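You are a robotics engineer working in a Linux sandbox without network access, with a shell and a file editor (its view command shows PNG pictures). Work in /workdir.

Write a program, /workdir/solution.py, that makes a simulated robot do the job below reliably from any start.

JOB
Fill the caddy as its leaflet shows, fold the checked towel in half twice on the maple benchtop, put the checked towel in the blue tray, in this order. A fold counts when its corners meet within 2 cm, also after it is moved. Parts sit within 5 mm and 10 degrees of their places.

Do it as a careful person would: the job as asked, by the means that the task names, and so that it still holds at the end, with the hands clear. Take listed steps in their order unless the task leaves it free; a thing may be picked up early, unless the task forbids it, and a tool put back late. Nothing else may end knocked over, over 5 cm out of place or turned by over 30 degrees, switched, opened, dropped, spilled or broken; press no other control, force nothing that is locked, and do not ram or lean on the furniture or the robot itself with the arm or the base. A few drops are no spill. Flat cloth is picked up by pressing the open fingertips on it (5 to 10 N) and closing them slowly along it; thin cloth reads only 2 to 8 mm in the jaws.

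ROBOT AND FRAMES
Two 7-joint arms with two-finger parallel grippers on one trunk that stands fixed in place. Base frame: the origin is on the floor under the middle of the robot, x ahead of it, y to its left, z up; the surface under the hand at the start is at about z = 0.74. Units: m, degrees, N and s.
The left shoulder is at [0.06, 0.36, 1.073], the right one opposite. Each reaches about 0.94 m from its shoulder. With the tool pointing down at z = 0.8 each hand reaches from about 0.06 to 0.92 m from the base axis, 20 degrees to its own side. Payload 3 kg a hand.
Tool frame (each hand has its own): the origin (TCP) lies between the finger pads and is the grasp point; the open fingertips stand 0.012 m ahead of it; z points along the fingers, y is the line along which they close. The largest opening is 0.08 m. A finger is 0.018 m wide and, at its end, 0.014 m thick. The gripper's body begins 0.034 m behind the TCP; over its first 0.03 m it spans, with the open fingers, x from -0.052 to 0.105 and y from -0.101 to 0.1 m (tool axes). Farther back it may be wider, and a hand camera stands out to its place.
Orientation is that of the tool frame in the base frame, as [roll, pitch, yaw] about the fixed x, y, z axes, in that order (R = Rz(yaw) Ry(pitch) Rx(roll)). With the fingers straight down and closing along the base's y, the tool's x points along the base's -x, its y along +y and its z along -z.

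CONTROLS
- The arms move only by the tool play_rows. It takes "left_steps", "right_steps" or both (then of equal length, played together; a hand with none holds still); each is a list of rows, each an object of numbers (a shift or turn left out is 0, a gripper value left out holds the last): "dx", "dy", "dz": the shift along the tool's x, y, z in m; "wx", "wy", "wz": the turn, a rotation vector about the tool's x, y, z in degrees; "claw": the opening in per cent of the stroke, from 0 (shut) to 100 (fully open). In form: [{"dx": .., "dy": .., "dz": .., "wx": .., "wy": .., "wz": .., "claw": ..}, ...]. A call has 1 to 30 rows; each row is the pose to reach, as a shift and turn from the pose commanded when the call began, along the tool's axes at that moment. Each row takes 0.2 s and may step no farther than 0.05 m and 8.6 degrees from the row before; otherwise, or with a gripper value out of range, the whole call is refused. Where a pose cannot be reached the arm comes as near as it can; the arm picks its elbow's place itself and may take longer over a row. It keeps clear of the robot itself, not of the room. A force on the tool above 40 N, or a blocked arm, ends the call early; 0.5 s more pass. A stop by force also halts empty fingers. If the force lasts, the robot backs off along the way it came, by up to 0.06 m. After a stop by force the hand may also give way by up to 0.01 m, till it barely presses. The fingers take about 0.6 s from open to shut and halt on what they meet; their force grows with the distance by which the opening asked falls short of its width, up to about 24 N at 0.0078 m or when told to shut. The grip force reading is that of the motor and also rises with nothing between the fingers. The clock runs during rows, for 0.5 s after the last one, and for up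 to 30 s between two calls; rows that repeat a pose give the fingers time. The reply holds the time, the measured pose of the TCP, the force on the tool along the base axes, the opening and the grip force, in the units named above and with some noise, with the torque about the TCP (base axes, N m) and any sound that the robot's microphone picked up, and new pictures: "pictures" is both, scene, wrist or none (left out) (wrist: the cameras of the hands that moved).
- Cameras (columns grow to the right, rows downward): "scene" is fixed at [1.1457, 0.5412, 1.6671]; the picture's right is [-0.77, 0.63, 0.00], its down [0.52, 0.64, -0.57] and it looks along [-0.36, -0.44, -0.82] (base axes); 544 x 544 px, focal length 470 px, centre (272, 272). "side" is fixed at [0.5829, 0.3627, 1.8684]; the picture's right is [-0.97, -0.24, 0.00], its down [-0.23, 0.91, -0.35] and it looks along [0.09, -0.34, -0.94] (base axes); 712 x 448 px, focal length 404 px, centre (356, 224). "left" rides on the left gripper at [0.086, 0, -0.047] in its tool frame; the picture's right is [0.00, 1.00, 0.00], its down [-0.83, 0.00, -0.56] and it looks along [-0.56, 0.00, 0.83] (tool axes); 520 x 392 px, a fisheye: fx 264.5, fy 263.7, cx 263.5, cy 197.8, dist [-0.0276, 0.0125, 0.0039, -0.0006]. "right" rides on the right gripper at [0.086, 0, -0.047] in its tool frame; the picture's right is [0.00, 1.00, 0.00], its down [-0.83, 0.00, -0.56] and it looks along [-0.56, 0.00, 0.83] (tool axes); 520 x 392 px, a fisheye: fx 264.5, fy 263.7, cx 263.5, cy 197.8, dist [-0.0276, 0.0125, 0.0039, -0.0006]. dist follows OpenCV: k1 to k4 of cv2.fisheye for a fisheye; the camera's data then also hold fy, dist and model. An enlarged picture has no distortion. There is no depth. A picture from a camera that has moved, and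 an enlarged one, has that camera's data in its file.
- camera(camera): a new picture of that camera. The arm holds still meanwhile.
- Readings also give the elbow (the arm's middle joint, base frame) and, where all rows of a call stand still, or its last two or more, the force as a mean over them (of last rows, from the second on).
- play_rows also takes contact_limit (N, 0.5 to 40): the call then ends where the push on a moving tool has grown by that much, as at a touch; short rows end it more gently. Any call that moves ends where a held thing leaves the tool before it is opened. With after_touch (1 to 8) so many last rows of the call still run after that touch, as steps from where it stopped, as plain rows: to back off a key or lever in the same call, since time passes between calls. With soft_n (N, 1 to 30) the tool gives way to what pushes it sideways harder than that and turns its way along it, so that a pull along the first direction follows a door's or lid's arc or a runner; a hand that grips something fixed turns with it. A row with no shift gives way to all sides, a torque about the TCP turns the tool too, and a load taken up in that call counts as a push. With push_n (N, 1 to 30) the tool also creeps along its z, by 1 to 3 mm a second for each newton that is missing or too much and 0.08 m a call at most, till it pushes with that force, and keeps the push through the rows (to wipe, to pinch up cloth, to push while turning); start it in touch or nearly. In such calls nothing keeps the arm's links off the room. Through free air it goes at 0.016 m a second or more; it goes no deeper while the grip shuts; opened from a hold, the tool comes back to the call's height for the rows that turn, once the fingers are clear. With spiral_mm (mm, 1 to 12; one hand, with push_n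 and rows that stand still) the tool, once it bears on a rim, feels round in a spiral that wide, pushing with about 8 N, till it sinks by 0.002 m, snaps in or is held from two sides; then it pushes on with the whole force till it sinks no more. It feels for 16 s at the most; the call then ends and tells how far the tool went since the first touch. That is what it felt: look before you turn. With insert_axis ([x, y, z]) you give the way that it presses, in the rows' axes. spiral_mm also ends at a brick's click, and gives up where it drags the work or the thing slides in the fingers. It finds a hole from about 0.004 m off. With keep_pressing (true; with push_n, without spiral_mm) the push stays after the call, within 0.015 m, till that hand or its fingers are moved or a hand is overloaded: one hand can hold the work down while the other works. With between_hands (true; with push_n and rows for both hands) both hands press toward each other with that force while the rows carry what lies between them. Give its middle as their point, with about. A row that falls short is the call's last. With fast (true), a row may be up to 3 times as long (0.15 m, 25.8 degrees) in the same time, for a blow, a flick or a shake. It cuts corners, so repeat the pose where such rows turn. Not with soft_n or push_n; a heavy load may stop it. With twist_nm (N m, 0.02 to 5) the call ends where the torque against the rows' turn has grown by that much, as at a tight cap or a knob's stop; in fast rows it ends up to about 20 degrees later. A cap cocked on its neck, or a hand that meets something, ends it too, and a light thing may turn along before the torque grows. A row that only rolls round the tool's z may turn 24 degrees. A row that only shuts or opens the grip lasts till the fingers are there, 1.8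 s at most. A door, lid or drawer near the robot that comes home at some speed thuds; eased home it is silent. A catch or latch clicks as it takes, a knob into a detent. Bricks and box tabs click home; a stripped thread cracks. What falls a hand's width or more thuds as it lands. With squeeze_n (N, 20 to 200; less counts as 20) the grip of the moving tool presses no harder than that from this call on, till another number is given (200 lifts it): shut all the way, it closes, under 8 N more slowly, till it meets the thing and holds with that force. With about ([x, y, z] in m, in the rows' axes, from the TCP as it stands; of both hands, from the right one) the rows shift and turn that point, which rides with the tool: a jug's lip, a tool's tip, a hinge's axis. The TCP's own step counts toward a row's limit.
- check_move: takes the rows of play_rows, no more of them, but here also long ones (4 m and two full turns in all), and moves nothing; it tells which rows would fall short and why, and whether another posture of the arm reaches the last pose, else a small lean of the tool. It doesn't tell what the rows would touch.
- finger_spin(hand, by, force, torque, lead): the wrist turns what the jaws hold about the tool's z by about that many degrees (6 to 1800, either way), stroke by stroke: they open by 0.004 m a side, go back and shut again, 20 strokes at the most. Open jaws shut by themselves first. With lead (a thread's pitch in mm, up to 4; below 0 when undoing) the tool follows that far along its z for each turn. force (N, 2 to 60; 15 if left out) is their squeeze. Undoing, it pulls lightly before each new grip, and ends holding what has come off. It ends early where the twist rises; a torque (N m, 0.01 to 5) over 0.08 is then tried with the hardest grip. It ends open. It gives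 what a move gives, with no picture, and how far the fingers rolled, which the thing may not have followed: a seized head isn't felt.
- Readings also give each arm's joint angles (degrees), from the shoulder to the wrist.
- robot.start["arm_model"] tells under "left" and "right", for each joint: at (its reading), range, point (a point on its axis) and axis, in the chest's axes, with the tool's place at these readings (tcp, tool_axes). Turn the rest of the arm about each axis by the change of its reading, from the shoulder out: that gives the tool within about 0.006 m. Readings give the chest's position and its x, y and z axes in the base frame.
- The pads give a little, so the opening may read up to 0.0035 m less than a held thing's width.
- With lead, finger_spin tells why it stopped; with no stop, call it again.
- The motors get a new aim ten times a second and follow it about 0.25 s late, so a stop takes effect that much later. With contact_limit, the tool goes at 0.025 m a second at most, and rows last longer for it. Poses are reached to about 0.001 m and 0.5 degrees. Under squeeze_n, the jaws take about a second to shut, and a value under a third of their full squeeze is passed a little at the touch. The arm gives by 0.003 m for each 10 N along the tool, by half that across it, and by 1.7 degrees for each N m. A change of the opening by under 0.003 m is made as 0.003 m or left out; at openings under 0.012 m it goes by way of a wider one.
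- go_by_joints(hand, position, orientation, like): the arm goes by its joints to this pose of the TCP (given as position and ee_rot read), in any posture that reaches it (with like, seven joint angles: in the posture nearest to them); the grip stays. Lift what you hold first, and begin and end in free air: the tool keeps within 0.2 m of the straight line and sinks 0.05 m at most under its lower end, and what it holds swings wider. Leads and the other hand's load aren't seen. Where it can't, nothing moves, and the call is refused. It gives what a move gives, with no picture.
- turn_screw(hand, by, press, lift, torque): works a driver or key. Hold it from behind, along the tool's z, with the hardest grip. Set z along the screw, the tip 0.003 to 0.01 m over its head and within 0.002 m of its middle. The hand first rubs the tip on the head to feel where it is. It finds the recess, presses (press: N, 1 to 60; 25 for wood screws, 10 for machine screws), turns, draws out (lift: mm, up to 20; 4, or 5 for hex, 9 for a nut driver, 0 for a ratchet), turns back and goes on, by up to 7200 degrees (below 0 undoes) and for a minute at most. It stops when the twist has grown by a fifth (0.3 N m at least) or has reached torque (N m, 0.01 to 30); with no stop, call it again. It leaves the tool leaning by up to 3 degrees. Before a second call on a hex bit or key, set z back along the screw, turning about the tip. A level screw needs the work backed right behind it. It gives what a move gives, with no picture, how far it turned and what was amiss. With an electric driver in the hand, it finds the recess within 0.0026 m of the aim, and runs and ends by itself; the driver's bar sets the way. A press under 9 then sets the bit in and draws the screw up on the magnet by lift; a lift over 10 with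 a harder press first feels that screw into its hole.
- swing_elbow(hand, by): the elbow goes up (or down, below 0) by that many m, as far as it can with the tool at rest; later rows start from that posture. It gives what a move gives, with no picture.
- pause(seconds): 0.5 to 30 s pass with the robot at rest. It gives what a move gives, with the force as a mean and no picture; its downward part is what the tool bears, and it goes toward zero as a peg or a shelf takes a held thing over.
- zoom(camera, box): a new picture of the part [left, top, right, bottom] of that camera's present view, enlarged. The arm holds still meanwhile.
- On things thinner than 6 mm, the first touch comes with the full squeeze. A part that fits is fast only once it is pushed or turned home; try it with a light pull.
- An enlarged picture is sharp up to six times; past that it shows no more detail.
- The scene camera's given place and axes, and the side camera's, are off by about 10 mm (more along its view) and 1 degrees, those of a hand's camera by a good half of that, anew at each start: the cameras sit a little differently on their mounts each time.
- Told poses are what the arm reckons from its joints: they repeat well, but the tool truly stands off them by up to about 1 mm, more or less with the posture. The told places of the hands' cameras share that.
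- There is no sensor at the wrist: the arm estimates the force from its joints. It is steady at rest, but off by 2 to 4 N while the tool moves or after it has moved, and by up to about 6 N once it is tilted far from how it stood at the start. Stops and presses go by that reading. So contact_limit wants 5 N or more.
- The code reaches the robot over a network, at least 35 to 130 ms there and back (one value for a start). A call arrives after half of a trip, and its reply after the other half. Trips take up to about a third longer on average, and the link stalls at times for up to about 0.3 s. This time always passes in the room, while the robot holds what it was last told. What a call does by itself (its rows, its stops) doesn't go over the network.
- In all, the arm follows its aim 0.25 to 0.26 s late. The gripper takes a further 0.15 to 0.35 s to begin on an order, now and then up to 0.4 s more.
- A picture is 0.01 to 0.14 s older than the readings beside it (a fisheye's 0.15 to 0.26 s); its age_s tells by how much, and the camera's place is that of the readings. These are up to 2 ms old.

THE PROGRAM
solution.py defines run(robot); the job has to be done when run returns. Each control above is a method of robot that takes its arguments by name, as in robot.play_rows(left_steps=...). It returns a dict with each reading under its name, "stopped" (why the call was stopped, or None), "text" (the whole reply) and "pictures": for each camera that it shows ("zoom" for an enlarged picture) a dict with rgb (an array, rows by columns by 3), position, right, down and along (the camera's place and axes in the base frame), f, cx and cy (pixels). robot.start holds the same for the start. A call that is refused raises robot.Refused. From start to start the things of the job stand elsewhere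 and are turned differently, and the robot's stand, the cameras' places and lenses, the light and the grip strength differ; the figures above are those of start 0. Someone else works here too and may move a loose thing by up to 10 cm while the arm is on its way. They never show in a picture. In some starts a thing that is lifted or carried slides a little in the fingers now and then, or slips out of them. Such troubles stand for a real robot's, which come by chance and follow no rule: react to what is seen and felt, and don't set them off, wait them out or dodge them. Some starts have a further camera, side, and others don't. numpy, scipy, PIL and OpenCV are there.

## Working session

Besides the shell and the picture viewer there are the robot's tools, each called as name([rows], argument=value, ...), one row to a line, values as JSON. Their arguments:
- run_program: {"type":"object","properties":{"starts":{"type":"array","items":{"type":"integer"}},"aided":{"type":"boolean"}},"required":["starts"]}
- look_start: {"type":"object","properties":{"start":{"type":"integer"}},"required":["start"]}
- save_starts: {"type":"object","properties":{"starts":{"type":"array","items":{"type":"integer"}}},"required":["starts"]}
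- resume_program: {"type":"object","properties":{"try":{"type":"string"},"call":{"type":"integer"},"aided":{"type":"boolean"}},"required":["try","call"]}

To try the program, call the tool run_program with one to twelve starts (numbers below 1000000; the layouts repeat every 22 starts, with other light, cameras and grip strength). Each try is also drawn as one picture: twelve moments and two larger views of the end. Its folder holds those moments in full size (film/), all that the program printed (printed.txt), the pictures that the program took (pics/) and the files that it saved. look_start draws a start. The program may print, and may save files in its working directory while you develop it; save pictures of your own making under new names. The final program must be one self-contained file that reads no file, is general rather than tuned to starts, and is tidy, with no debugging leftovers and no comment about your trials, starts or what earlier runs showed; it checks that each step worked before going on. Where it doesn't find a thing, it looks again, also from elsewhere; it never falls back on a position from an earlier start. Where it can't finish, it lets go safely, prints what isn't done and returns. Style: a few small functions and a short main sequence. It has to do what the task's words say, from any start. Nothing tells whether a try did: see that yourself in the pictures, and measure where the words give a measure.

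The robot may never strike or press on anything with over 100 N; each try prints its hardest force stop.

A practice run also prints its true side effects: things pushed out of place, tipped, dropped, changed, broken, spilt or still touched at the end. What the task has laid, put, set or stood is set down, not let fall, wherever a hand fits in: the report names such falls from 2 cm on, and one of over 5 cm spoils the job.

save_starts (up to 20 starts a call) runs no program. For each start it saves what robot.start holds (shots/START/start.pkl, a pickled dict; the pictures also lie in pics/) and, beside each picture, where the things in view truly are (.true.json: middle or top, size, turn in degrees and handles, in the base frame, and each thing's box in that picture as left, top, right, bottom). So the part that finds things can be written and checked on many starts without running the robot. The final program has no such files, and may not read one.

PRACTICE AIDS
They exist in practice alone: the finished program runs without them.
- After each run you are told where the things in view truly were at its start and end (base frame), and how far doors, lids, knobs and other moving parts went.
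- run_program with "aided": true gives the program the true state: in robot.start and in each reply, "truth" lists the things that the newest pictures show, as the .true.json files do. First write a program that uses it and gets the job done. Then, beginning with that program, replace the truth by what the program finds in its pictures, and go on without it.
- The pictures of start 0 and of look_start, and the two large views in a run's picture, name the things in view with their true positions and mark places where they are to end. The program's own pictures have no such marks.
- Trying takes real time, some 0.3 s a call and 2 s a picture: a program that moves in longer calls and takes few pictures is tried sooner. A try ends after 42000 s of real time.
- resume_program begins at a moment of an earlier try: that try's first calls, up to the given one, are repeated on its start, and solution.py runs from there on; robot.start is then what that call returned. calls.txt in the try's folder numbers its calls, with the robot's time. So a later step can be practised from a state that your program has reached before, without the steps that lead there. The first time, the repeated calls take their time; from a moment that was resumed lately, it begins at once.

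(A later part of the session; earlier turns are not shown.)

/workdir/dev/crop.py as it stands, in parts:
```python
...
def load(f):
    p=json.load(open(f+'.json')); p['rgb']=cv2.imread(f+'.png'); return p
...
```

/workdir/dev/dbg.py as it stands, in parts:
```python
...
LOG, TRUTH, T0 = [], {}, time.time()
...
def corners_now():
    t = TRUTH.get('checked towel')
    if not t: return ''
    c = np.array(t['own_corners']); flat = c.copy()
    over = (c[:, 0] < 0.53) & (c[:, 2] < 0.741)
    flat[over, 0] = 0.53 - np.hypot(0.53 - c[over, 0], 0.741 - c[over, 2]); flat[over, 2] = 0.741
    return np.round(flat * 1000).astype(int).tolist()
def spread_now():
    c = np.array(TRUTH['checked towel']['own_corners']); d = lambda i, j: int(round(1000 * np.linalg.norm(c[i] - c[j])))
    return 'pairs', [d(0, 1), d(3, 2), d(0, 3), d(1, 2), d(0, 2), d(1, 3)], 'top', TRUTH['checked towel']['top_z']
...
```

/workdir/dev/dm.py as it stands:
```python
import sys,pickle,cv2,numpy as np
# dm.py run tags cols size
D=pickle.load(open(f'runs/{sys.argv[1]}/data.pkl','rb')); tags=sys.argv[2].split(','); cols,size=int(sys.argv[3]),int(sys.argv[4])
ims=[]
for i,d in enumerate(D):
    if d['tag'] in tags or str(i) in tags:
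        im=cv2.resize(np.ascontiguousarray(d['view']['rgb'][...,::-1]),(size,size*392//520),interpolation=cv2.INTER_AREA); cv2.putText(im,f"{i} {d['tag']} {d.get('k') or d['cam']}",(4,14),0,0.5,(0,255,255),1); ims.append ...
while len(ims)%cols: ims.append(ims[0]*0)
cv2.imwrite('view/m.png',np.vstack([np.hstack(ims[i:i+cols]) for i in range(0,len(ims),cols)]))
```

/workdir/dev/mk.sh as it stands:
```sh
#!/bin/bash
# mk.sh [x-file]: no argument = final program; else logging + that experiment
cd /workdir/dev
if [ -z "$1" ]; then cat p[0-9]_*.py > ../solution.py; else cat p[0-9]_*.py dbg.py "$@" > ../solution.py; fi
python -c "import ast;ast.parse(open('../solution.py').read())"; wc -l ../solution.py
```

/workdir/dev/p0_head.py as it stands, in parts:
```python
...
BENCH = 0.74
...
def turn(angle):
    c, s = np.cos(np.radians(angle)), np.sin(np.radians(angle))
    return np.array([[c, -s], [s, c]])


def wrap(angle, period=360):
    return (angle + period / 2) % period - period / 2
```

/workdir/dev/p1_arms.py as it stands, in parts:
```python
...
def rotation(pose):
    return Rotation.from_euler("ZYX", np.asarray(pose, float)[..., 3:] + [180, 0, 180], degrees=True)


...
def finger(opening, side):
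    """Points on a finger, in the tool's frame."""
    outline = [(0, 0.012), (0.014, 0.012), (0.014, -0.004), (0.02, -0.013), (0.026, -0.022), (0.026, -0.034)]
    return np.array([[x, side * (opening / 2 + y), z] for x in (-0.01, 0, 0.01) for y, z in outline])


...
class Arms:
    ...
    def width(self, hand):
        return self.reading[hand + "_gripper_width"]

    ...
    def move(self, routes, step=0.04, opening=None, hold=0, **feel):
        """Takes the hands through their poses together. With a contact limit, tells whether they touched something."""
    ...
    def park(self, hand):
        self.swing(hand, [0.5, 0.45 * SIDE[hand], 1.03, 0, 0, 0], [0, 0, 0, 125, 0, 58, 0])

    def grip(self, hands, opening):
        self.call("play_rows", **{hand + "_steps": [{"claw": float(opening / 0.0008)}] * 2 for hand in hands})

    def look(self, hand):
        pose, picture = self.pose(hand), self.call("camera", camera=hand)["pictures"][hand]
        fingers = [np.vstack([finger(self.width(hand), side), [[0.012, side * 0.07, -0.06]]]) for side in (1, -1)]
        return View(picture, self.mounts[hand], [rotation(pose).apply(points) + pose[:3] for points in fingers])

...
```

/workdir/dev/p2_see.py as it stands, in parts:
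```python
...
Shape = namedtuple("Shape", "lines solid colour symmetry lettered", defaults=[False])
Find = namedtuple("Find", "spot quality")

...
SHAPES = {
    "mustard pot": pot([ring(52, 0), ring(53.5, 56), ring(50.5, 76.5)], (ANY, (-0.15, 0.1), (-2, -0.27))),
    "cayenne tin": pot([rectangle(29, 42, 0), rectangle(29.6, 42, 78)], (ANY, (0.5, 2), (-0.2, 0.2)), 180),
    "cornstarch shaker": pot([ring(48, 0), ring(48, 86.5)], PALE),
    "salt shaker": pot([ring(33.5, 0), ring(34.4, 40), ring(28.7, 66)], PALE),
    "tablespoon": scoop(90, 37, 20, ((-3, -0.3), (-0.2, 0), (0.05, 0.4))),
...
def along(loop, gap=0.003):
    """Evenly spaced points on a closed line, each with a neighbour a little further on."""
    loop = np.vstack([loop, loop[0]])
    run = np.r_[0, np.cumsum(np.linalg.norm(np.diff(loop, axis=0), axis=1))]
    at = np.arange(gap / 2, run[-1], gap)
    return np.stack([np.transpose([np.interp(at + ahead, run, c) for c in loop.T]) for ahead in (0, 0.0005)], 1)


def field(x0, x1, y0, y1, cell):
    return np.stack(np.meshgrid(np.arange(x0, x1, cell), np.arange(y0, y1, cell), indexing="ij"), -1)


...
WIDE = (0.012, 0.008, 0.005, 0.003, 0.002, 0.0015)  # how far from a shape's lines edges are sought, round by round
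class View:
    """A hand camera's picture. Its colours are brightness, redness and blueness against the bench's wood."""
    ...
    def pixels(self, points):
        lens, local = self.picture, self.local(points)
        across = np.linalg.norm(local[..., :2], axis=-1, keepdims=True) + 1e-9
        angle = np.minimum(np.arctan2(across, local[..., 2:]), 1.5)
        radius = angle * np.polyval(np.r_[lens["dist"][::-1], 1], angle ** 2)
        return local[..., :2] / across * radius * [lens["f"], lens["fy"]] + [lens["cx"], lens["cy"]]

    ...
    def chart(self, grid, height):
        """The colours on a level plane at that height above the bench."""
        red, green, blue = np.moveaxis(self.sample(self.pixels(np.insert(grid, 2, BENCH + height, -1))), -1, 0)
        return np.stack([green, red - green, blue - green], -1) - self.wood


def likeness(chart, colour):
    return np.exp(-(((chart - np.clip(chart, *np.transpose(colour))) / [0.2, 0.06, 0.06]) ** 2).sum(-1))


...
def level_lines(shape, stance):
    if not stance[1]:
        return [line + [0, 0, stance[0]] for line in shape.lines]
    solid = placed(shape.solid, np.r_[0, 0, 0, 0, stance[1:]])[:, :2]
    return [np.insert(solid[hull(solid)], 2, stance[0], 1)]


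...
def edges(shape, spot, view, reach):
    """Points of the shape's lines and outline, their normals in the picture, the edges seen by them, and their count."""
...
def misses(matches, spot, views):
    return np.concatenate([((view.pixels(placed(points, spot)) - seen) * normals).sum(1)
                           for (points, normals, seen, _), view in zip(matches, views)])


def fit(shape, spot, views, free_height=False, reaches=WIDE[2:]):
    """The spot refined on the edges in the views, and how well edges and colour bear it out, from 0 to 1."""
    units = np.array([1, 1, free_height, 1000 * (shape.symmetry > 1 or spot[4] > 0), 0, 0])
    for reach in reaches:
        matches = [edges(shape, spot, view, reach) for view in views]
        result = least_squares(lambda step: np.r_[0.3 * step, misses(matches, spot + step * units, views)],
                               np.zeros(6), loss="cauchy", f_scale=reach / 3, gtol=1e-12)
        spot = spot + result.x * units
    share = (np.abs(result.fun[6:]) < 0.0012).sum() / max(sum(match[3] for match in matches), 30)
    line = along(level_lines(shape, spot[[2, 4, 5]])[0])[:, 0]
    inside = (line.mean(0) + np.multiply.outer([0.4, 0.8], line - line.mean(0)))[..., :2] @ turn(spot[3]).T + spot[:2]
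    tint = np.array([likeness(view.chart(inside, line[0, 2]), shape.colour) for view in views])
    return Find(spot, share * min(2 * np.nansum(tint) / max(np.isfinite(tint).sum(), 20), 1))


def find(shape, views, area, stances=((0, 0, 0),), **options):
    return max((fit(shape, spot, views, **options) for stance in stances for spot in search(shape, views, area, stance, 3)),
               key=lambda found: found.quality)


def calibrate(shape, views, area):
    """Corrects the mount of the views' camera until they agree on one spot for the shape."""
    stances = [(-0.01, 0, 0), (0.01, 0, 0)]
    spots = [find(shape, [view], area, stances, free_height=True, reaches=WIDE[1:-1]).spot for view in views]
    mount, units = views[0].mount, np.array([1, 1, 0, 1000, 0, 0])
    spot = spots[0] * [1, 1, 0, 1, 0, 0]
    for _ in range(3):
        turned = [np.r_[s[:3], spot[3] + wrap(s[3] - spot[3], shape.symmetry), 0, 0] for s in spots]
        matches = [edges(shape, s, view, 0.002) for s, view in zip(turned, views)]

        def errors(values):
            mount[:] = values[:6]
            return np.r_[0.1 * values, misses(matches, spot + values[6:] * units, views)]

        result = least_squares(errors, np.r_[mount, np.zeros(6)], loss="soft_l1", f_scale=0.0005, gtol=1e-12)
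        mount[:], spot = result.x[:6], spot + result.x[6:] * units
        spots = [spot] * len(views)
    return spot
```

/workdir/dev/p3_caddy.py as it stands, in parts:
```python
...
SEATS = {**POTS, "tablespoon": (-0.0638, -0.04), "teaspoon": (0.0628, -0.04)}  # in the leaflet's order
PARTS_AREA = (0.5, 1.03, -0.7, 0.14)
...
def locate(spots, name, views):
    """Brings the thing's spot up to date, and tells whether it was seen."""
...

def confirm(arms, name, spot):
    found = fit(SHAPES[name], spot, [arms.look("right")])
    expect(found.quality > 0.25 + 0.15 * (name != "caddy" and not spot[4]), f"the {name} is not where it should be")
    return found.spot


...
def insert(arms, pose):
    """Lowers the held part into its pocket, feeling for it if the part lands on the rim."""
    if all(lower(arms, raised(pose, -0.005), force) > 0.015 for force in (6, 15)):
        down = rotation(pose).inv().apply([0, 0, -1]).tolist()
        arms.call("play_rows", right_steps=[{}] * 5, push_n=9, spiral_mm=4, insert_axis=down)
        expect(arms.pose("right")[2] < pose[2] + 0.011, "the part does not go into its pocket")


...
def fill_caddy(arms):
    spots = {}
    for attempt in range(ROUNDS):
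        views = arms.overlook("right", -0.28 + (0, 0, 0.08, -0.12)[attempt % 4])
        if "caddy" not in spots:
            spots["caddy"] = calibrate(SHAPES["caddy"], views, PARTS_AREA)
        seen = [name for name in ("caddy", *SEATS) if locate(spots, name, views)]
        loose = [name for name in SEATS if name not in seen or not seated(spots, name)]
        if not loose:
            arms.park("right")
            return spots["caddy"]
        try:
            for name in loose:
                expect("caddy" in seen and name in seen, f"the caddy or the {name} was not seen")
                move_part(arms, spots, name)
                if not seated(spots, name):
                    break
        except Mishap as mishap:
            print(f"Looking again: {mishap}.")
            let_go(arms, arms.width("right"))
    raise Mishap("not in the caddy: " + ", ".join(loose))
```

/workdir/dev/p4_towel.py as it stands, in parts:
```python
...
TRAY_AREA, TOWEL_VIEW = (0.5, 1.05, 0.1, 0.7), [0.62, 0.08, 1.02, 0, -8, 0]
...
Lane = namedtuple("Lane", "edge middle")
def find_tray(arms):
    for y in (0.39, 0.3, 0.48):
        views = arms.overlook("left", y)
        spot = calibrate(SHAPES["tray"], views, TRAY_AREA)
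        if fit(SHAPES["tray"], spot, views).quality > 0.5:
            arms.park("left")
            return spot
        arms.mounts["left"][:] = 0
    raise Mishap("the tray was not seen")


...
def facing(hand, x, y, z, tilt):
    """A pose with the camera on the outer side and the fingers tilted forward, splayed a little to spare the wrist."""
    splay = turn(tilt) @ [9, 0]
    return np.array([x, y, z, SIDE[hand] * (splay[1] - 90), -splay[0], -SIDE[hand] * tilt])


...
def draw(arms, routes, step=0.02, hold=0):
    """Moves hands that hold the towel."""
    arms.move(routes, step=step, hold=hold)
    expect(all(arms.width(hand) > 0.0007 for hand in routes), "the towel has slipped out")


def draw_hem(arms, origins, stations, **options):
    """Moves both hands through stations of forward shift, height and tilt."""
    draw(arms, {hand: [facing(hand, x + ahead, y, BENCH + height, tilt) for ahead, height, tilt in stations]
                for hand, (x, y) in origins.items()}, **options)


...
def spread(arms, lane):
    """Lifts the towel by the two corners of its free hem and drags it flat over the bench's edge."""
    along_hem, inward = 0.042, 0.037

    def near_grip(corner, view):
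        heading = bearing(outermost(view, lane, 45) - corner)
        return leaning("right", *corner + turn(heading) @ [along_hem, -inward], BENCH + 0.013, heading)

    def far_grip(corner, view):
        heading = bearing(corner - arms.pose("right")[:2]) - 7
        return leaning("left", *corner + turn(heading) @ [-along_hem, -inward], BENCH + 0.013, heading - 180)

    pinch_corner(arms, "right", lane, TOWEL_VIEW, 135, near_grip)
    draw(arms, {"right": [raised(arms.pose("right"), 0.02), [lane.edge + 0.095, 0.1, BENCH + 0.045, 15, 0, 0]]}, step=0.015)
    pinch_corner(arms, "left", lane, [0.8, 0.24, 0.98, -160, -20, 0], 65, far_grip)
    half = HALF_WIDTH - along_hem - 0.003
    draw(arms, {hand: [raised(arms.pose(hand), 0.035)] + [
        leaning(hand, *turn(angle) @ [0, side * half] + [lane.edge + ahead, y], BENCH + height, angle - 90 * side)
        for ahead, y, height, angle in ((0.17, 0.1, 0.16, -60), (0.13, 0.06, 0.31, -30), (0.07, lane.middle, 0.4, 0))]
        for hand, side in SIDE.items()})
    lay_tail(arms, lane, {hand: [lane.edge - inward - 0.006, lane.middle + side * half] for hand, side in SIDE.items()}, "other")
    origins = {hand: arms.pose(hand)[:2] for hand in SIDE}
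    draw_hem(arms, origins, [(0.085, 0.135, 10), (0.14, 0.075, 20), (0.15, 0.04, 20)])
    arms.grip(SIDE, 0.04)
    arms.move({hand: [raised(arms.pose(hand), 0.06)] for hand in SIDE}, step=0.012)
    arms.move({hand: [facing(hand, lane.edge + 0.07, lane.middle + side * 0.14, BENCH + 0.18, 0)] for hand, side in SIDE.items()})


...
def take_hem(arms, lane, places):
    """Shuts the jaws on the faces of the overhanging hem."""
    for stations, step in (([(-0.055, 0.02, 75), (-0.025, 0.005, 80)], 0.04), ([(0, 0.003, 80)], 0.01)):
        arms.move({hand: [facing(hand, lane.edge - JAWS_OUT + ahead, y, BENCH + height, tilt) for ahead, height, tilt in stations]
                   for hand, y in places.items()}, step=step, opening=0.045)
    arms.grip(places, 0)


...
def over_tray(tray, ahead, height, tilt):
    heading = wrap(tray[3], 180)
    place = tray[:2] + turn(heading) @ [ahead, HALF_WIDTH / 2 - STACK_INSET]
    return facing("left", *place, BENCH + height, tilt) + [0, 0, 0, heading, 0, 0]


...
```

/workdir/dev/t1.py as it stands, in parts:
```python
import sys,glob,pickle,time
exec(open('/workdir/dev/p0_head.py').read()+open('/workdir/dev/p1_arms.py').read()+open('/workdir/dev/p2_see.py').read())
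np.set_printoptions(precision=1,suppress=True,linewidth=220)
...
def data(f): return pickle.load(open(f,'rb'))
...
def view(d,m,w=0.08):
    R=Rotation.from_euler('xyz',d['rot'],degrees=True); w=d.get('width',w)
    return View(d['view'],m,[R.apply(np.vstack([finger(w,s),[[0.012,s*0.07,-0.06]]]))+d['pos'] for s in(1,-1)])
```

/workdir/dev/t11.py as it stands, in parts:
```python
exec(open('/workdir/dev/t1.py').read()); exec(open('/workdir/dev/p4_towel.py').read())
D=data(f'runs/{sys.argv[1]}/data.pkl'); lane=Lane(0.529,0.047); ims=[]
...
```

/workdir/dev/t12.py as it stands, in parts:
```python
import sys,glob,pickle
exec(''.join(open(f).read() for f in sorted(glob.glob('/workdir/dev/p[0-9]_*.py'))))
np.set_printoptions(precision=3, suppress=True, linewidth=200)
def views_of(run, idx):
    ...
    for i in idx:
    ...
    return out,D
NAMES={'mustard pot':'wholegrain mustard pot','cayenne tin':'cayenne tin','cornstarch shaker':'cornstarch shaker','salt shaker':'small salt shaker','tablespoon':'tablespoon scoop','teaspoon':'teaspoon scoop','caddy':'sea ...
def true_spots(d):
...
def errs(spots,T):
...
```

```bash
cd /workdir; python - <<'E'
s=open('dev/p2_see.py').read()
a=s.index('def calibrate(')
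s=s[:a]+'''def adjust(spots, matches, views, reach):
    """Corrects the mount of the views' camera, and the spots of the matched things, until they suit the matches."""
    mount, before = views[0].mount, np.array([spots[name] for name in matches])
    units = np.array([[1, 1, 0, 1000 * (SHAPES[name].symmetry > 1), 0, 0] for name in matches])

    def errors(values):
        mount[:] = values[:6]
        spots.update(zip(matches, before + values[6:].reshape(-1, 6) * units))
        return np.concatenate([0.1 * values] + [misses(matches[name], spots[name], views) for name in matches])

    errors(least_squares(errors, np.r_[mount, np.zeros(units.size)], loss="cauchy", f_scale=reach / 3, gtol=1e-12).x)


def refine(spots, names, views):
    for reach in WIDE[2:]:
        matches = {name: [edges(SHAPES[name], spots[name], view, reach) for view in views] for name in names}
        adjust(spots, matches, views, reach)


def calibrate(spots, name, views, area):
    """Finds the thing in each view alone, and corrects the camera's mount until the views agree on one spot."""
    shape, stances = SHAPES[name], [(-0.01, 0, 0), (0.01, 0, 0)]
    views[0].mount[:] = 0
    finds = [find(shape, [view], area, stances, free_height=True, reaches=WIDE[1:-1]) for view in views]
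    spots[name] = max(finds, key=lambda found: found.quality).spot * [1, 1, 0, 1, 0, 0]
    alone = [np.r_[spot[:3], spots[name][3] + wrap(spot[3] - spots[name][3], shape.symmetry), 0, 0] for spot, _ in finds]
    adjust(spots, {name: [edges(shape, spot, view, 0.002) for spot, view in zip(alone, views)]}, views, 0.012)
    refine(spots, [name], views)
'''
s=s.replace('Find = namedtuple("Find", "spot quality")','Find = namedtuple("Find", "spot quality")')
s=s.replace('def fit(shape, spot, views, free_height=False, reaches=WIDE[2:]):','def fit(shape, spot, views, free_height=False, reaches=WIDE[2:], tinted=True):')
s=s.replace('''    line = along(level_lines(shape, spot[[2, 4, 5]])[0])[:, 0]
    inside = (line.mean(0) + np.multiply.outer([0.4, 0.8], line - line.mean(0)))[..., :2] @ turn(spot[3]).T + spot[:2]
    tint = np.array([likeness(view.chart(inside, line[0, 2]), shape.colour) for view in views])
    return Find(spot, share * min(2 * np.nansum(tint) / max(np.isfinite(tint).sum(), 20), 1))
''','''    return Find(spot, share * min(2 * tint(shape, spot, views), 1) if tinted else share)
''')
s=s.replace('def fit(shape','''def tint(shape, spot, views):
    """How much of the shape's top has its colour."""
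    line = along(level_lines(shape, spot[[2, 4, 5]])[0])[:, 0]
    inside = (line.mean(0) + np.multiply.outer([0.4, 0.8], line - line.mean(0)))[..., :2] @ turn(spot[3]).T + spot[:2]
    alike = np.array([likeness(view.chart(inside, line[0, 2]), shape.colour) for view in views])
    return np.nansum(alike) / max(np.isfinite(alike).sum(), 20)


def fit(shape''')
open('dev/p2_see.py','w').write(s)
s=open('dev/p3_caddy.py').read()
s=s.replace('found = fit(SHAPES[name], spot, [arms.look("right")])','found = fit(SHAPES[name], spot, [arms.look("right")], tinted=False)')
s=s.replace('''def confirm(''','''def survey(arms, spots, y):
    """Looks from above, and gives the names of the things that were seen."""
    views = arms.overlook("right", y)
    afresh = "caddy" not in spots or not locate(spots, "caddy", views)
    if afresh:
        calibrate(spots, "caddy", views, PARTS_AREA)
    seen = [name for name in ("caddy", *SEATS) if locate(spots, name, views)]
    if afresh and seen:
        refine(spots, seen, views)
    return seen


def confirm(''')
s=s.replace('''        views = arms.overlook("right", -0.28 + (0, 0, 0.08, -0.12)[attempt % 4])
        if "caddy" not in spots:
            spots["caddy"] = calibrate(SHAPES["caddy"], views, PARTS_AREA)
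        seen = [name for name in ("caddy", *SEATS) if locate(spots, name, views)]
''','''        seen = survey(arms, spots, (-0.28, -0.28, -0.2, -0.4)[attempt % 4])
''')
open('dev/p3_caddy.py','w').write(s)
s=open('dev/p4_towel.py').read()
s=s.replace('''    for y in (0.39, 0.3, 0.48):
        views = arms.overlook("left", y)
        spot = calibrate(SHAPES["tray"], views, TRAY_AREA)
        if fit(SHAPES["tray"], spot, views).quality > 0.5:
            arms.park("left")
            return spot
        arms.mounts["left"][:] = 0
''','''    for y in (0.39, 0.3, 0.48):
        spots, views = {}, arms.overlook("left", y)
        calibrate(spots, "tray", views, TRAY_AREA)
        if fit(SHAPES["tray"], spots["tray"], views).quality > 0.5:
            arms.park("left")
            return spots["tray"]
''')
open('dev/p4_towel.py','w').write(s)
E
cat > dev/t13.py <<'E'
exec(open('/workdir/dev/t12.py').read())
import time,os
class A:
    def overlook(s,*a): return V
for r in [r for r in sorted(os.listdir('runs')) if r[:3] in sys.argv[1:]]:
    D=pickle.load(open(f'runs/{r}/data.pkl','rb')); idx=[i for i,d in enumerate(D) if d['tag']=='overlook'][:4]
    V,D=views_of(r,idx); T=true_spots(D[idx[3]]); m=V[0].mount; spots={}; t=time.time(); survey(A(),spots,0)
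    out=[r,np.round([np.hypot(*e) for e in errs(spots,T).values()],1).tolist(),round(time.time()-t,1)]
    good,bad=[],[]
    for i,d in enumerate(D):
        if d['tag']!='confirm' or d['width']<0.002: continue
        w=views_of(r,[i])[0][0] if 0 else View(d['view'],m,[Rotation.from_euler('xyz',d['rot'],degrees=True).apply(np.vstack([finger(d['width'], side), [[0.012, side * 0.07, -0.06]]]))+d['pos'] for side in (1,-1)])
        T=true_spots(d); n=min(SEATS,key=lambda n:np.hypot(*(T[n][:2]-d['pos'][:2])) if n in T else 9); t=d['truth'][NAMES[n]]
        s=T[n].copy(); s[2]=t['foot_top_z'][0]-BENCH
        if s[2]>0.01: n,s='caddy',T['caddy']
        if t['tilt']>5 or len(good)>30: continue
        good.append((round(fit(SHAPES[n],s,[w],tinted=False).quality,2),n[:4])); bad.append((round(fit(SHAPES[n],s+[0.02,-0.015,0,0,0,0],[w],tinted=False).quality,2),n[:4]))
    f=lambda L:[(float(a),b) for a,b in L]
    idx=[i for i,d in enumerate(D) if d['tag']=='overlook' and d['cam']=='left'][:4]
    if idx:
        V,D=views_of(r,idx); spots={}; calibrate(spots,'tray',V,TRAY_AREA); t=D[idx[3]]['truth']['linen tray']
        out+=['tray',((spots['tray'][:2]-t['top'][:2])*1000).round(1),(V[0].mount*1000).round(1)]
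    print(*out,f(sorted(good)[:3]),f(sorted(bad)[-3:]))
E
python dev/t13.py 044 045 060
cat > dev/x7.py <<'E'
@logged_run
def run(robot):
    arms = Arms(robot)
    print({k: v for k, v in arms.reading.items() if 'position' in k or 'joint a' in k or 'elbow' in k or 'rot' in k})
    print(arms.reading['text'][:700])
E
dev/mk.sh x7.py; sed -n 138,143p runs/060_start114/calls.txt
```

```text
044_start10 [0.6, 0.4, 0.6, 0.8, 0.9, 0.7, 0.7] 24.7 [(0.55, 'cadd'), (0.61, 'cadd'), (0.63, 'cadd')] [(0.37, 'corn'), (0.39, 'must'), (0.53, 'must')]
044_start19 [0.1, 0.6, 0.4, 0.9, 0.7, 0.3, 0.9] 24.0 [(0.64, 'cadd'), (0.68, 'cadd'), (0.68, 'cadd')] [(0.32, 'salt'), (0.34, 'corn'), (0.38, 'must')]
045_start0 [1.6, 0.3, 0.9, 1.3, 0.3, 0.8, 0.9] 23.8 tray [1.3 0.6] [ -1.   -5.1   1.3 -12.2   2.2   1. ] [(0.47, 'cadd'), (0.63, 'cadd'), (0.66, 'cadd')] [(0.39, 'must'), (0.47, 'corn'), (0.52, 'must')]
045_start1 [1.3, 1.5, 1.9, 1.7, 1.3, 1.7, 1.9] 23.8 tray [ 2.4 -2.9] [ 0.7 -2.  -8.3  1.6  0.5 17.8] [(0.55, 'cadd'), (0.57, 'cadd'), (0.57, 'cadd')] [(0.31, 'must'), (0.32, 'cadd'), (0.46, 'corn')]
045_start2 [0.3, 0.7, 1.0, 0.4, 0.9, 0.4, 1.0] 24.0 tray [0.7 0.7] [ 2.8 -4.  -3.9 -2.3 -3.2 12.3] [(0.55, 'cadd'), (0.59, 'cadd'), (0.61, 'cadd')] [(0.3, 'must'), (0.32, 'cadd'), (0.4, 'corn')]
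045_start3 [1.4, 0.7, 1.5, 1.6, 0.7, 1.1, 0.9] 23.8 tray [ 0.9 -0.6] [ 7.6  4.6 -6.1 -6.2 -4.1  7.2] [(0.6, 'cadd'), (0.65, 'cadd'), (0.66, 'cadd')] [(0.35, 'cadd'), (0.4, 'corn'), (0.44, 'cadd')]
045_start5 [0.8, 1.1, 1.7, 0.6, 0.5, 1.0, 0.9] 23.1 tray [0.  1.1] [-1.4  2.3 -3.5  3.4 -0.2 16.6] [(0.63, 'cadd'), (0.68, 'teas'), (0.69, 'tabl')] [(0.35, 'must'), (0.46, 'salt'), (0.5, 'corn')]
045_start7 [0.9, 0.2, 0.0, 1.5, 0.7, 0.6, 1.6] 24.3 tray [ 0.5 -0.4] [ -0.4  -3.  -15.3  -6.6  -0.1   4. ] [(0.6, 'cadd'), (0.61, 'cadd'), (0.63, 'cadd')] [(0.32, 'tabl'), (0.34, 'corn'), (0.34, 'must')]
060_start114 [0.5, 0.7, 0.4, 0.7, 0.7, 0.2, 0.5] 23.5 tray [ 1.4 -0. ] [ 1.  -8.8 -1.1 -2.6 -6.7 15.7] [(0.72, 'cadd'), (0.72, 'cadd'), (0.74, 'cadd')] [(0.3, 'tabl'), (0.36, 'cadd'), (0.38, 'must')]
060_start120 [0.4, 1.0, 0.7, 0.8, 0.3, 0.9, 1.1] 23.8 tray [0.5 0. ] [-3.3  1.4 -2.4 -4.2 -7.5 -1.7] [(0.57, 'cadd'), (0.61, 'cadd'), (0.65, 'cadd')] [(0.41, 'cadd'), (0.42, 'must'), (0.59, 'must')]
060_start131 [0.9, 0.6, 0.8, 0.8, 1.0, 0.2, 1.2] 25.7 [(0.9, 'must'), (0.92, 'must'), (0.92, 'must')] [(0.45, 'must'), (0.46, 'must'), (0.48, 'must')]
1011 ../solution.py
138 286.1 s play_rows
139 286.2 s camera
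140 288.0 s play_rows
141 289.8 s play_rows
142 291.1 s play_rows
143 292.2 s play_rows
```

resume_program(try="060_start114", call=140, aided=true)

```text
start 114: the program crashed; ended at 288 s after 0 calls; force stops 0; side effects: side towel is still touched; picture: runs/061_start114/film.png
truly, at the start (base frame, m): seasoning caddy middle [0.836, -0.271, 0.753], turned -96.0 degrees; wholegrain mustard pot middle [0.702, -0.275, 0.778], turned -77.0 degrees; cayenne tin middle [0.716, -0.082, 0.779], turned -62.0 degrees; cornstarch shaker middle [0.694, -0.387, 0.783], turned -89.0 degrees; small salt shaker middle [0.63, -0.093, 0.774], turned -111.0 degrees; tablespoon scoop middle [0.604, -0.325, 0.75], turned -93.0 degrees; teaspoon scoop middle [0.629, -0.172, 0.748], turned -95.0 degrees; checked towel middle [0.767, 0.066, 0.745], its own corners [[0.588, 0.21, 0.744], [0.809, 0.107, 0.763], [0.916, -0.11, 0.741], [0.9, 0.207, 0.741]], 65% lying open; maple benchtop top [0.93, 0.0, 0.74], turned -90.0 degrees; linen tray top [0.745, 0.35, 0.744], turned -94.0 degrees; blue tray middle [0.745, 0.35, 0.75], turned -94.0 degrees
truly, at the end (base frame, m): seasoning caddy middle [0.836, -0.271, 0.753], turned -96.0 degrees; wholegrain mustard pot middle [0.876, -0.185, 0.784], turned -92.0 degrees; cayenne tin middle [0.869, -0.25, 0.785], turned 84.0 degrees; cornstarch shaker middle [0.862, -0.311, 0.789], turned -85.0 degrees; small salt shaker middle [0.854, -0.374, 0.78], turned -107.0 degrees; tablespoon scoop middle [0.805, -0.204, 0.756], turned -96.0 degrees; teaspoon scoop middle [0.79, -0.329, 0.754], turned -96.0 degrees; checked towel middle [0.763, 0.062, 0.748], its own corners [[0.592, 0.137, 0.768], [0.808, 0.111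, 0.758], [0.916, -0.11, 0.741], [0.863, 0.226, 0.741]], 57% lying open; maple benchtop top [0.93, 0.0, 0.74], turned -90.0 degrees; linen tray top [0.745, 0.35, 0.744], turned -94.0 degrees; blue tray middle [0.745, 0.35, 0.75], turned -94.0 degrees
{'left_position': [0.832, 0.1747, 0.7751], 'left_ee_rot': [177.5, -3.5, 21.2], 'left_joint angles': [-15.5, 89.2, 71.0, 50.8, -78.5, 71.8, -124.9], 'left_elbow': [0.386, 0.3691, 1.0511], 'right_position': [0.6246, 0.1004, 0.7858], 'right_ee_rot': [-179.8, 0.3, -165.5], 'right_joint angles': [24.7, 55.6, 19.2, 79.0, -21.5, 48.8, 35.8], 'right_elbow': [0.3261, -0.208, 1.187], 'chest position': [-0.0001, 0.0001, 1.0729]}
t: 288.0
left_position: [0.832, 0.1747, 0.7751]
left_ee_rot: [177.5, -3.5, 21.2]
left_contact_force: [0.2, -0.5, -0.8]
left_torque: [0.01, -0.02, 0.01]
left_gripper_width: 0.0361
left_grip_force: 0.0
left_joint angles: [-15.5, 89.2, 71.0, 50.8, -78.5, 71.8, -124.9]
left_elbow: [0.386, 0.3691, 1.0511]
left hand out of reach, approached as far as the arm can: row 3 (row 3: the arm would meet the other arm; short by 0.01 m and 0.0 degrees)
right_position: [0.6246, 0.1004, 0.7858]
right_ee_rot: [-179.8, 0.3, -165.5]
right_contact_force: [-2.5, -1.2, 0.1]
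right_torque: [0.0, -0.35, -0.03]
right_gripper_width: 0.0022
right_grip_force: 42.1
right_joint angles: [24.7, 55.6, 19.2, 79.0, -21.5, 48.8, 
Traceback (most recent call last):
  File "solution.py", line 984, in run
    pickle.dump(LOG, open('data.pkl', 'wb')); print('real', round(time.time() - T0), 'sim', ARMS.reading['t'])
                                                                                            ^^^^
NameError: name 'ARMS' is not defined. Did you mean: 'Arms'?
```

```bash
cd /workdir; sed -n '/fill_caddy call/,$p' runs/060_start120/note.txt | grep -v -E "overlook|\['pinch'|outermost" | sed 's/  */ /g' | cut -c1-190; python dev/dm.py 060_start120 see_corner,snap,lay_in_tray 4 390
```

```text
 fill_caddy call 104 210.5 [ 0.854 -0.35 0. 261.692 0. 0. ] [0.00271, -0.00458, -0.00543, 0.00809, -0.00597, -0.01669]
 find_tray call 113 [0.713 0.406 0. 2.215 0. 0. ] 0.97 [-0.00366, 0.00159, -0.00244, -0.00352, -0.00669, -0.00312]
115 look 36 right ['free_lane', 'run']
 free_lane [0.529 0.036]
117 look 37 right ['pinch_corner', 'spread']
119 look 38 right ['pinch_corner', 'spread']
 pinch True [ 0.631 0.171 0.753 -0.852 0. 0. ] 0.0022
 draw 250.6 0.08 0.0022
126 look 39 left ['pinch_corner', 'spread']
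128 look 40 left ['pinch_corner', 'spread']
 pinch True [ 0.819 0.193 0.753 -153.322 0. 0. ] 0.0022
 draw 273.2 0.0019 0.0022
 draw 278.2 0.0019 0.0022
 draw 284.0 0.0019 0.0022
136 look 41 left ['lay_tail', 'spread']
 front_corner [501.4 203.4] [[612, -94, 925], [501, -107, 741], [498, 203, 741], [619, 174, 873]]
137 look 42 right ['lay_tail', 'spread']
 front_corner [ 500.5 -110.4] [[612, -94, 925], [501, -107, 741], [498, 203, 741], [619, 174, 873]]
 draw 289.6 0.0019 0.0022
139 look 43 left ['lay_tail', 'spread']
 front_corner [511.6 202. ] [[618, -92, 924], [513, -111, 741], [511, 203, 741], [625, 174, 870]]
140 look 44 right ['lay_tail', 'spread']
 front_corner [ 512.7 -110.9] [[618, -92, 924], [513, -111, 741], [511, 203, 741], [625, 174, 870]]
 draw 293.1 0.0019 0.0022
 spread 45 call 145 298.1 pairs [255, 253, 310, 314, 416, 388] top 0.761 [[768, -124, 745], [513, -111, 741], [511, 203, 741], [763, 186, 742]]
147 look 46 left ['see_corner', 'fold_forward']
 front_corner [513.2 202.2] [[768, -124, 745], [513, -111, 741], [511, 203, 741], [763, 186, 742]]
149 look 47 right ['see_corner', 'fold_forward']
 front_corner [ 511.8 -111.3] [[768, -124, 745], [513, -111, 741], [511, 203, 741], [763, 186, 742]]
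 draw 312.1 0.0019 0.0019
 draw 316.4 0.0019 0.0019
 draw 322.2 0.0019 0.0019
156 look 48 left ['lay_tail', 'fold_forward']
 front_corner [503.3 207.2] [[483, -101, 741], [680, -111, 911], [681, 204, 912], [503, 206, 741]]
157 look 49 right ['lay_tail', 'fold_forward']
 front_corner [ 485.8 -104.3] [[484, -101, 741], [680, -111, 911], [681, 205, 912], [503, 206, 741]]
 draw 328.0 0.0019 0.0019
159 look 50 left ['lay_tail', 'fold_forward']
 front_corner [512.3 192.8] [[509, -120, 741], [705, -110, 910], [676, 205, 912], [512, 193, 741]]
160 look 51 right ['lay_tail', 'fold_forward']
 front_corner [ 510.7 -121.8] [[509, -120, 741], [705, -110, 910], [676, 205, 912], [512, 193, 741]]
 draw 331.3 0.0019 0.0019
 draw 334.0 0.0019 0.0019
 fold_forward 52 call 165 337.2 pairs [10, 10, 314, 314, 321, 307] top 0.757 [[508, -121, 741], [514, -114, 741], [507, 200, 741], [512, 193, 741]]
167 look 53 left ['see_corner', 'fold_sideways']
 front_corner [507.1 198.3] [[508, -121, 741], [514, -114, 741], [507, 200, 741], [512, 193, 741]]
169 look 54 right ['see_corner', 'fold_sideways']
 front_corner [ 512.6 -120.5] [[508, -121, 741], [514, -114, 741], [507, 200, 741], [512, 193, 741]]
174 look 55 left ['pinch_corner', 'fold_sideways']
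176 look 56 left ['pinch_corner', 'fold_sideways']
 pinch True [ 0.69 -0.11 0.756 -180. 0. 5. ] 0.0019
 draw 374.2 0.0019 0.0025
190 look 57 left ['see_corner', 'fold_sideways']
 front_corner [502.4 196.7] [[504, 196, 741], [510, 192, 741], [502, 198, 741], [507, 190, 741]]
 fold_sideways 58 call 191 398.6 pairs [7, 10, 9, 11, 4, 8] top 0.764 [[504, 196, 741], [510, 192, 741], [502, 198, 741], [507, 190, 741]]
 draw 407.4 0.0043 0.0127
 draw 410.6 0.0043 0.0127
197 look 59 left ['lay_in_tray', 'run']
 seen 59 [[625, 481, 1011], [623, 477, 1005], [610, 480, 1013], [604, 469, 1005]]
 draw 419.2 0.0043 0.0127
202 look 60 left ['lay_in_tray', 'run']
 seen 60 [[609, 489, 747], [614, 487, 747], [599, 490, 745], [606, 425, 746]]
 lay_in_tray 61 call 203 426.2 pairs [5, 65, 64, 15, 10, 63] top 0.767 [[609, 489, 747], [614, 487, 747], [599, 490, 745], [606, 425, 746]]
```

View /workdir/view/m.png

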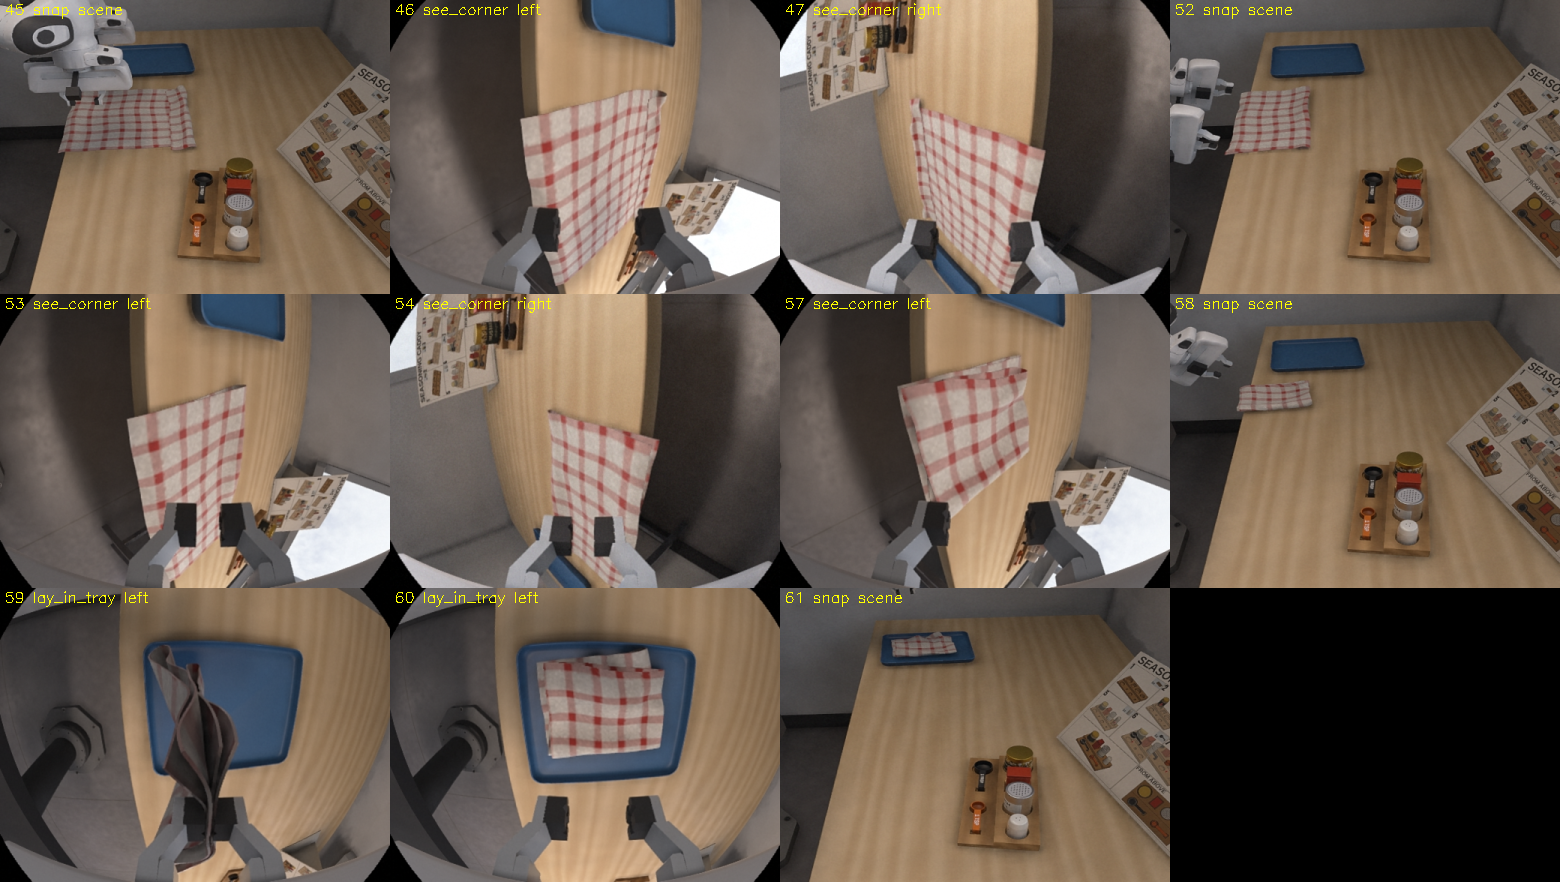

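```bash
cd /workdir
cat > dev/x8.py <<'E'
INSETS, TRIALS = 0.025, [dict(), dict(roll=20, side=0.05), dict(side=0.04)]
def station(tray, ahead, height, tilt, left=0, roll=0):
    p = over_tray(tray, ahead, height, tilt); p[:2] += turn(wrap(tray[3], 180)) @ [0, left]
    R = rotation(p) * Rotation.from_euler('y', roll, degrees=True)
    p[3:] += wrap(R.as_euler('ZYX', degrees=True) - [180, 0, 180] - p[3:]); return p
@logged_run
def run(robot):
    global STACK_INSET
    STACK_INSET = INSETS
    arms = Arms(robot); arms.mounts['left'] = np.array([-0.00366, 0.00159, -0.00244, -0.00352, -0.00669, -0.00312])
    tray, lane, y = np.array([0.713, 0.406, 0, 2.215, 0, 0]), Lane(0.529, 0.036), 0.1967 - STACK_INSET
    def tell(tag): arms.look('left'); print(tag, len(LOG) - 1, spread_now()[1], corners_now(), arms.width('left'))
    take_hem(arms, lane, {"left": y})
    draw_hem(arms, {"left": [lane.edge, y]}, [(0.02, 0.07, 55), (0.07, 0.16, 25), (0.13, 0.26, 5)])
    for n, t in enumerate(TRIALS):
        roll, side = t.get('roll', 0), t.get('side', 0)
        draw(arms, {"left": [station(tray, 0, 0.27, 20, -side, roll)]}, step=0.03, hold=3); tell('hang')
        stations = [(0.075, 0.25, 40, -side, roll), (0.075, 0.18, 40, -side, roll), (0.015, 0.125, 25, -side * 0.6, roll * 0.6), (-0.045, 0.065, 25, -side * 0.2, roll * 0.2), (-0.075, 0.028, 25, 0, 0)]
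        draw(arms, {"left": [station(tray, *s) for s in stations[:3]]}, step=0.013); tell('mid')
        draw(arms, {"left": [station(tray, *s) for s in stations[3:]]}, step=0.013); tell('low')
    arms.grip(["left"], 0.03)
    arms.move({"left": [over_tray(tray, -0.095, 0.06, 25), over_tray(tray, -0.05, 0.24, 5)]}, step=0.012, hold=2); tell('end')
E
python - <<'E'
exec(open('dev/t12.py').read())
p=facing('left',0.7,0.4,0.9,25); print(rotation(p).as_matrix().round(2)); print((rotation(p)*Rotation.from_euler('y',20,degrees=True)).as_matrix().round(2))
print(rotation([0,0,0,15,0,25]).as_matrix().round(2))
E
dev/mk.sh x8.py
```

```text
[[-0.07  0.91  0.41]
 [ 0.99  0.    0.16]
 [ 0.14  0.42 -0.9 ]]
[[-0.2   0.91  0.37]
 [ 0.87  0.    0.48]
 [ 0.44  0.42 -0.79]]
[[-0.97 -0.23  0.11]
 [-0.26  0.88 -0.41]
 [ 0.   -0.42 -0.91]]
1028 ../solution.py
```

```bash
cd /workdir; sed -i 's/\[lane.edge + 0.095, 0.1, BENCH + 0.045, 15, 0, 0\]/[lane.edge + 0.095, 0.1, BENCH + 0.045, 15, 0, -20]/' dev/p4_towel.py; grep -c '15, 0, -20' dev/p4_towel.py
```

```text
1
```

resume_program(try="060_start120", call=190, aided=true)

```text
start 120: the program ran to its end; ended at 446 s after 25 calls; force stops 0; side effects: none; picture: runs/062_start120/film.png
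truly, at the start (base frame, m): seasoning caddy middle [0.854, -0.351, 0.753], turned -99.0 degrees; wholegrain mustard pot middle [0.697, -0.291, 0.778], turned -103.0 degrees; cayenne tin middle [0.721, -0.172, 0.779], turned -51.0 degrees; cornstarch shaker middle [0.711, -0.374, 0.783], turned -102.0 degrees; small salt shaker middle [0.793, -0.12, 0.774], turned -110.0 degrees; tablespoon scoop middle [0.61, -0.28, 0.75], turned -79.0 degrees; teaspoon scoop middle [0.629, -0.079, 0.748], turned -57.0 degrees; checked towel middle [0.767, 0.066, 0.745], its own corners [[0.588, 0.21, 0.744], [0.809, 0.107, 0.763], [0.916, -0.11, 0.741], [0.9, 0.207, 0.741]], 65% lying open; maple benchtop top [0.93, 0.0, 0.74], turned -90.0 degrees; linen tray top [0.713, 0.406, 0.744], turned -87.0 degrees; blue tray middle [0.713, 0.406, 0.75], turned -87.0 degrees
truly, at the end (base frame, m): seasoning caddy middle [0.854, -0.351, 0.753], turned -99.0 degrees; wholegrain mustard pot middle [0.897, -0.266, 0.784], turned -81.0 degrees; cayenne tin middle [0.886, -0.33, 0.785], turned 81.0 degrees; cornstarch shaker middle [0.878, -0.391, 0.789], turned -102.0 degrees; small salt shaker middle [0.868, -0.454, 0.78], turned -108.0 degrees; tablespoon scoop middle [0.825, -0.281, 0.756], turned -98.0 degrees; teaspoon scoop middle [0.805, -0.405, 0.754], turned -98.0 degrees; checked towel middle [0.711, 0.417, 0.749], its own corners [[0.614, 0.48, 0.751], [0.619, 0.477, 0.749], [0.606, 0.482, 0.746], [0.608, 0.475, 0.745]], 28% lying open; maple benchtop top [0.93, 0.0, 0.74], turned -90.0 degrees; linen tray top [0.713, 0.406, 0.744], turned -87.0 degrees; blue tray middle [0.713, 0.406, 0.75], turned -87.0 degrees
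hang 0 [7, 9, 8, 10, 5, 2] [[710, 485, 1021], [709, 480, 1016], [706, 486, 1023], [707, 479, 1017]] 0.0043
mid 1 [7, 9, 8, 10, 4, 3] [[722, 484, 875], [723, 479, 870], [718, 485, 876], [720, 478, 870]] 0.0043
low 2 [7, 10, 9, 10, 7, 4] [[636, 481, 780], [634, 477, 775], [629, 483, 781], [631, 475, 775]] 0.005
hang 3 [8, 10, 10, 10, 8, 4] [[711, 429, 1027], [708, 426, 1020], [703, 429, 1028], [705, 424, 1020]] 0.0043
mid 4 [9, 9, 10, 10, 7, 4] [[725, 451, 881], [723, 448, 873], [718, 452, 881], [720, 446, 874]] 0.0043
low 5 [10, 9, 12, 9, 10, 3] [[639, 480, 782], [633, 477, 775], [629, 483, 781], [630, 476, 775]] 0.005
hang 6 [11, 9, 13, 10, 13, 3] [[719, 443, 1020], [711, 441, 1012], [707, 447, 1019], [708, 440, 1013]] 0.0043
mid 7 [10, 10, 12, 10, 11, 4] [[729, 459, 878], [723, 456, 870], [718, 462, 877], [720, 454, 871]] 0.0043
low 8 [10, 10, 12, 10, 12, 4] [[641, 480, 781], [634, 478, 774], [630, 484, 781], [631, 476, 775]] 0.005
end 9 [6, 7, 10, 14, 10, 12] [[614, 480, 751], [619, 477, 749], [606, 482, 746], [608, 475, 745]] 0.0298
real 963 sim 445.9
```

```bash
cd /workdir; python dev/dm.py 062_start120 0,1,2,9,3,4,5,8 4 440
```

```text
(no output)
```

View /workdir/view/m.png

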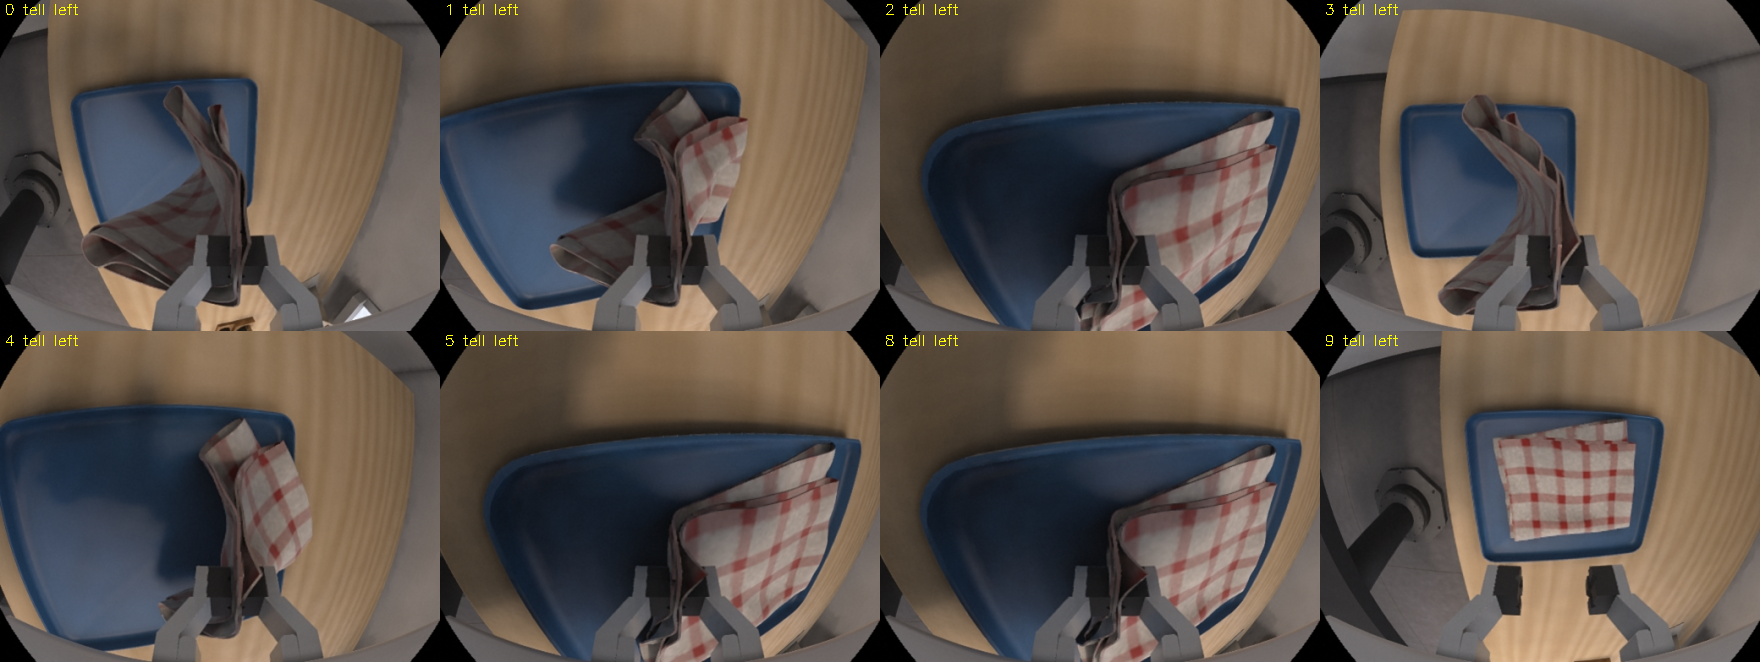

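```bash
cd /workdir; cat > dev/top.py <<'E'
# top.py run:index[:z] ... -> view/m.png, rectified around the towel, 2 px/mm, ticks 20 mm (up = +x, left = +y)
exec(open('/workdir/dev/t12.py').read())
ims=[]
for a in sys.argv[1:]:
    r,i,*z=a.split(':'); (v,),D=views_of(r,[int(i)]); d=D[int(i)]; t=d['truth']['checked towel']; c=t['centre']; z=float(z[0]) if z else 0.006
    g=field(c[0]-0.13,c[0]+0.13,c[1]-0.11,c[1]+0.11,0.0005)[::-1,::-1]
    px=v.pixels(np.insert(g,2,BENCH+z,-1)).astype(np.float32); im=cv2.remap(np.ascontiguousarray(d['view']['rgb'][...,::-1]),px,None,cv2.INTER_CUBIC)
    im=np.clip(im*(170/np.percentile(im,90)),0,255).astype(np.uint8)
    im[::40,::4]=im[::4,::40]=(0,255,255); cv2.putText(im,a[:3]+a[9:],(4,14),0,0.5,(255,255,255),1); ims.append(im)
while len(ims)>4 and len(ims)%4: ims.append(ims[0]*0)
cv2.imwrite('view/m.png',np.vstack([np.hstack(ims[i:i+4]) for i in range(0,len(ims),4)]))
E
python dev/top.py 060_start120:57 060_start120:60:0.012 062_start120:9:0.012 051_start1:29:0.012
```

```text
(no output)
```

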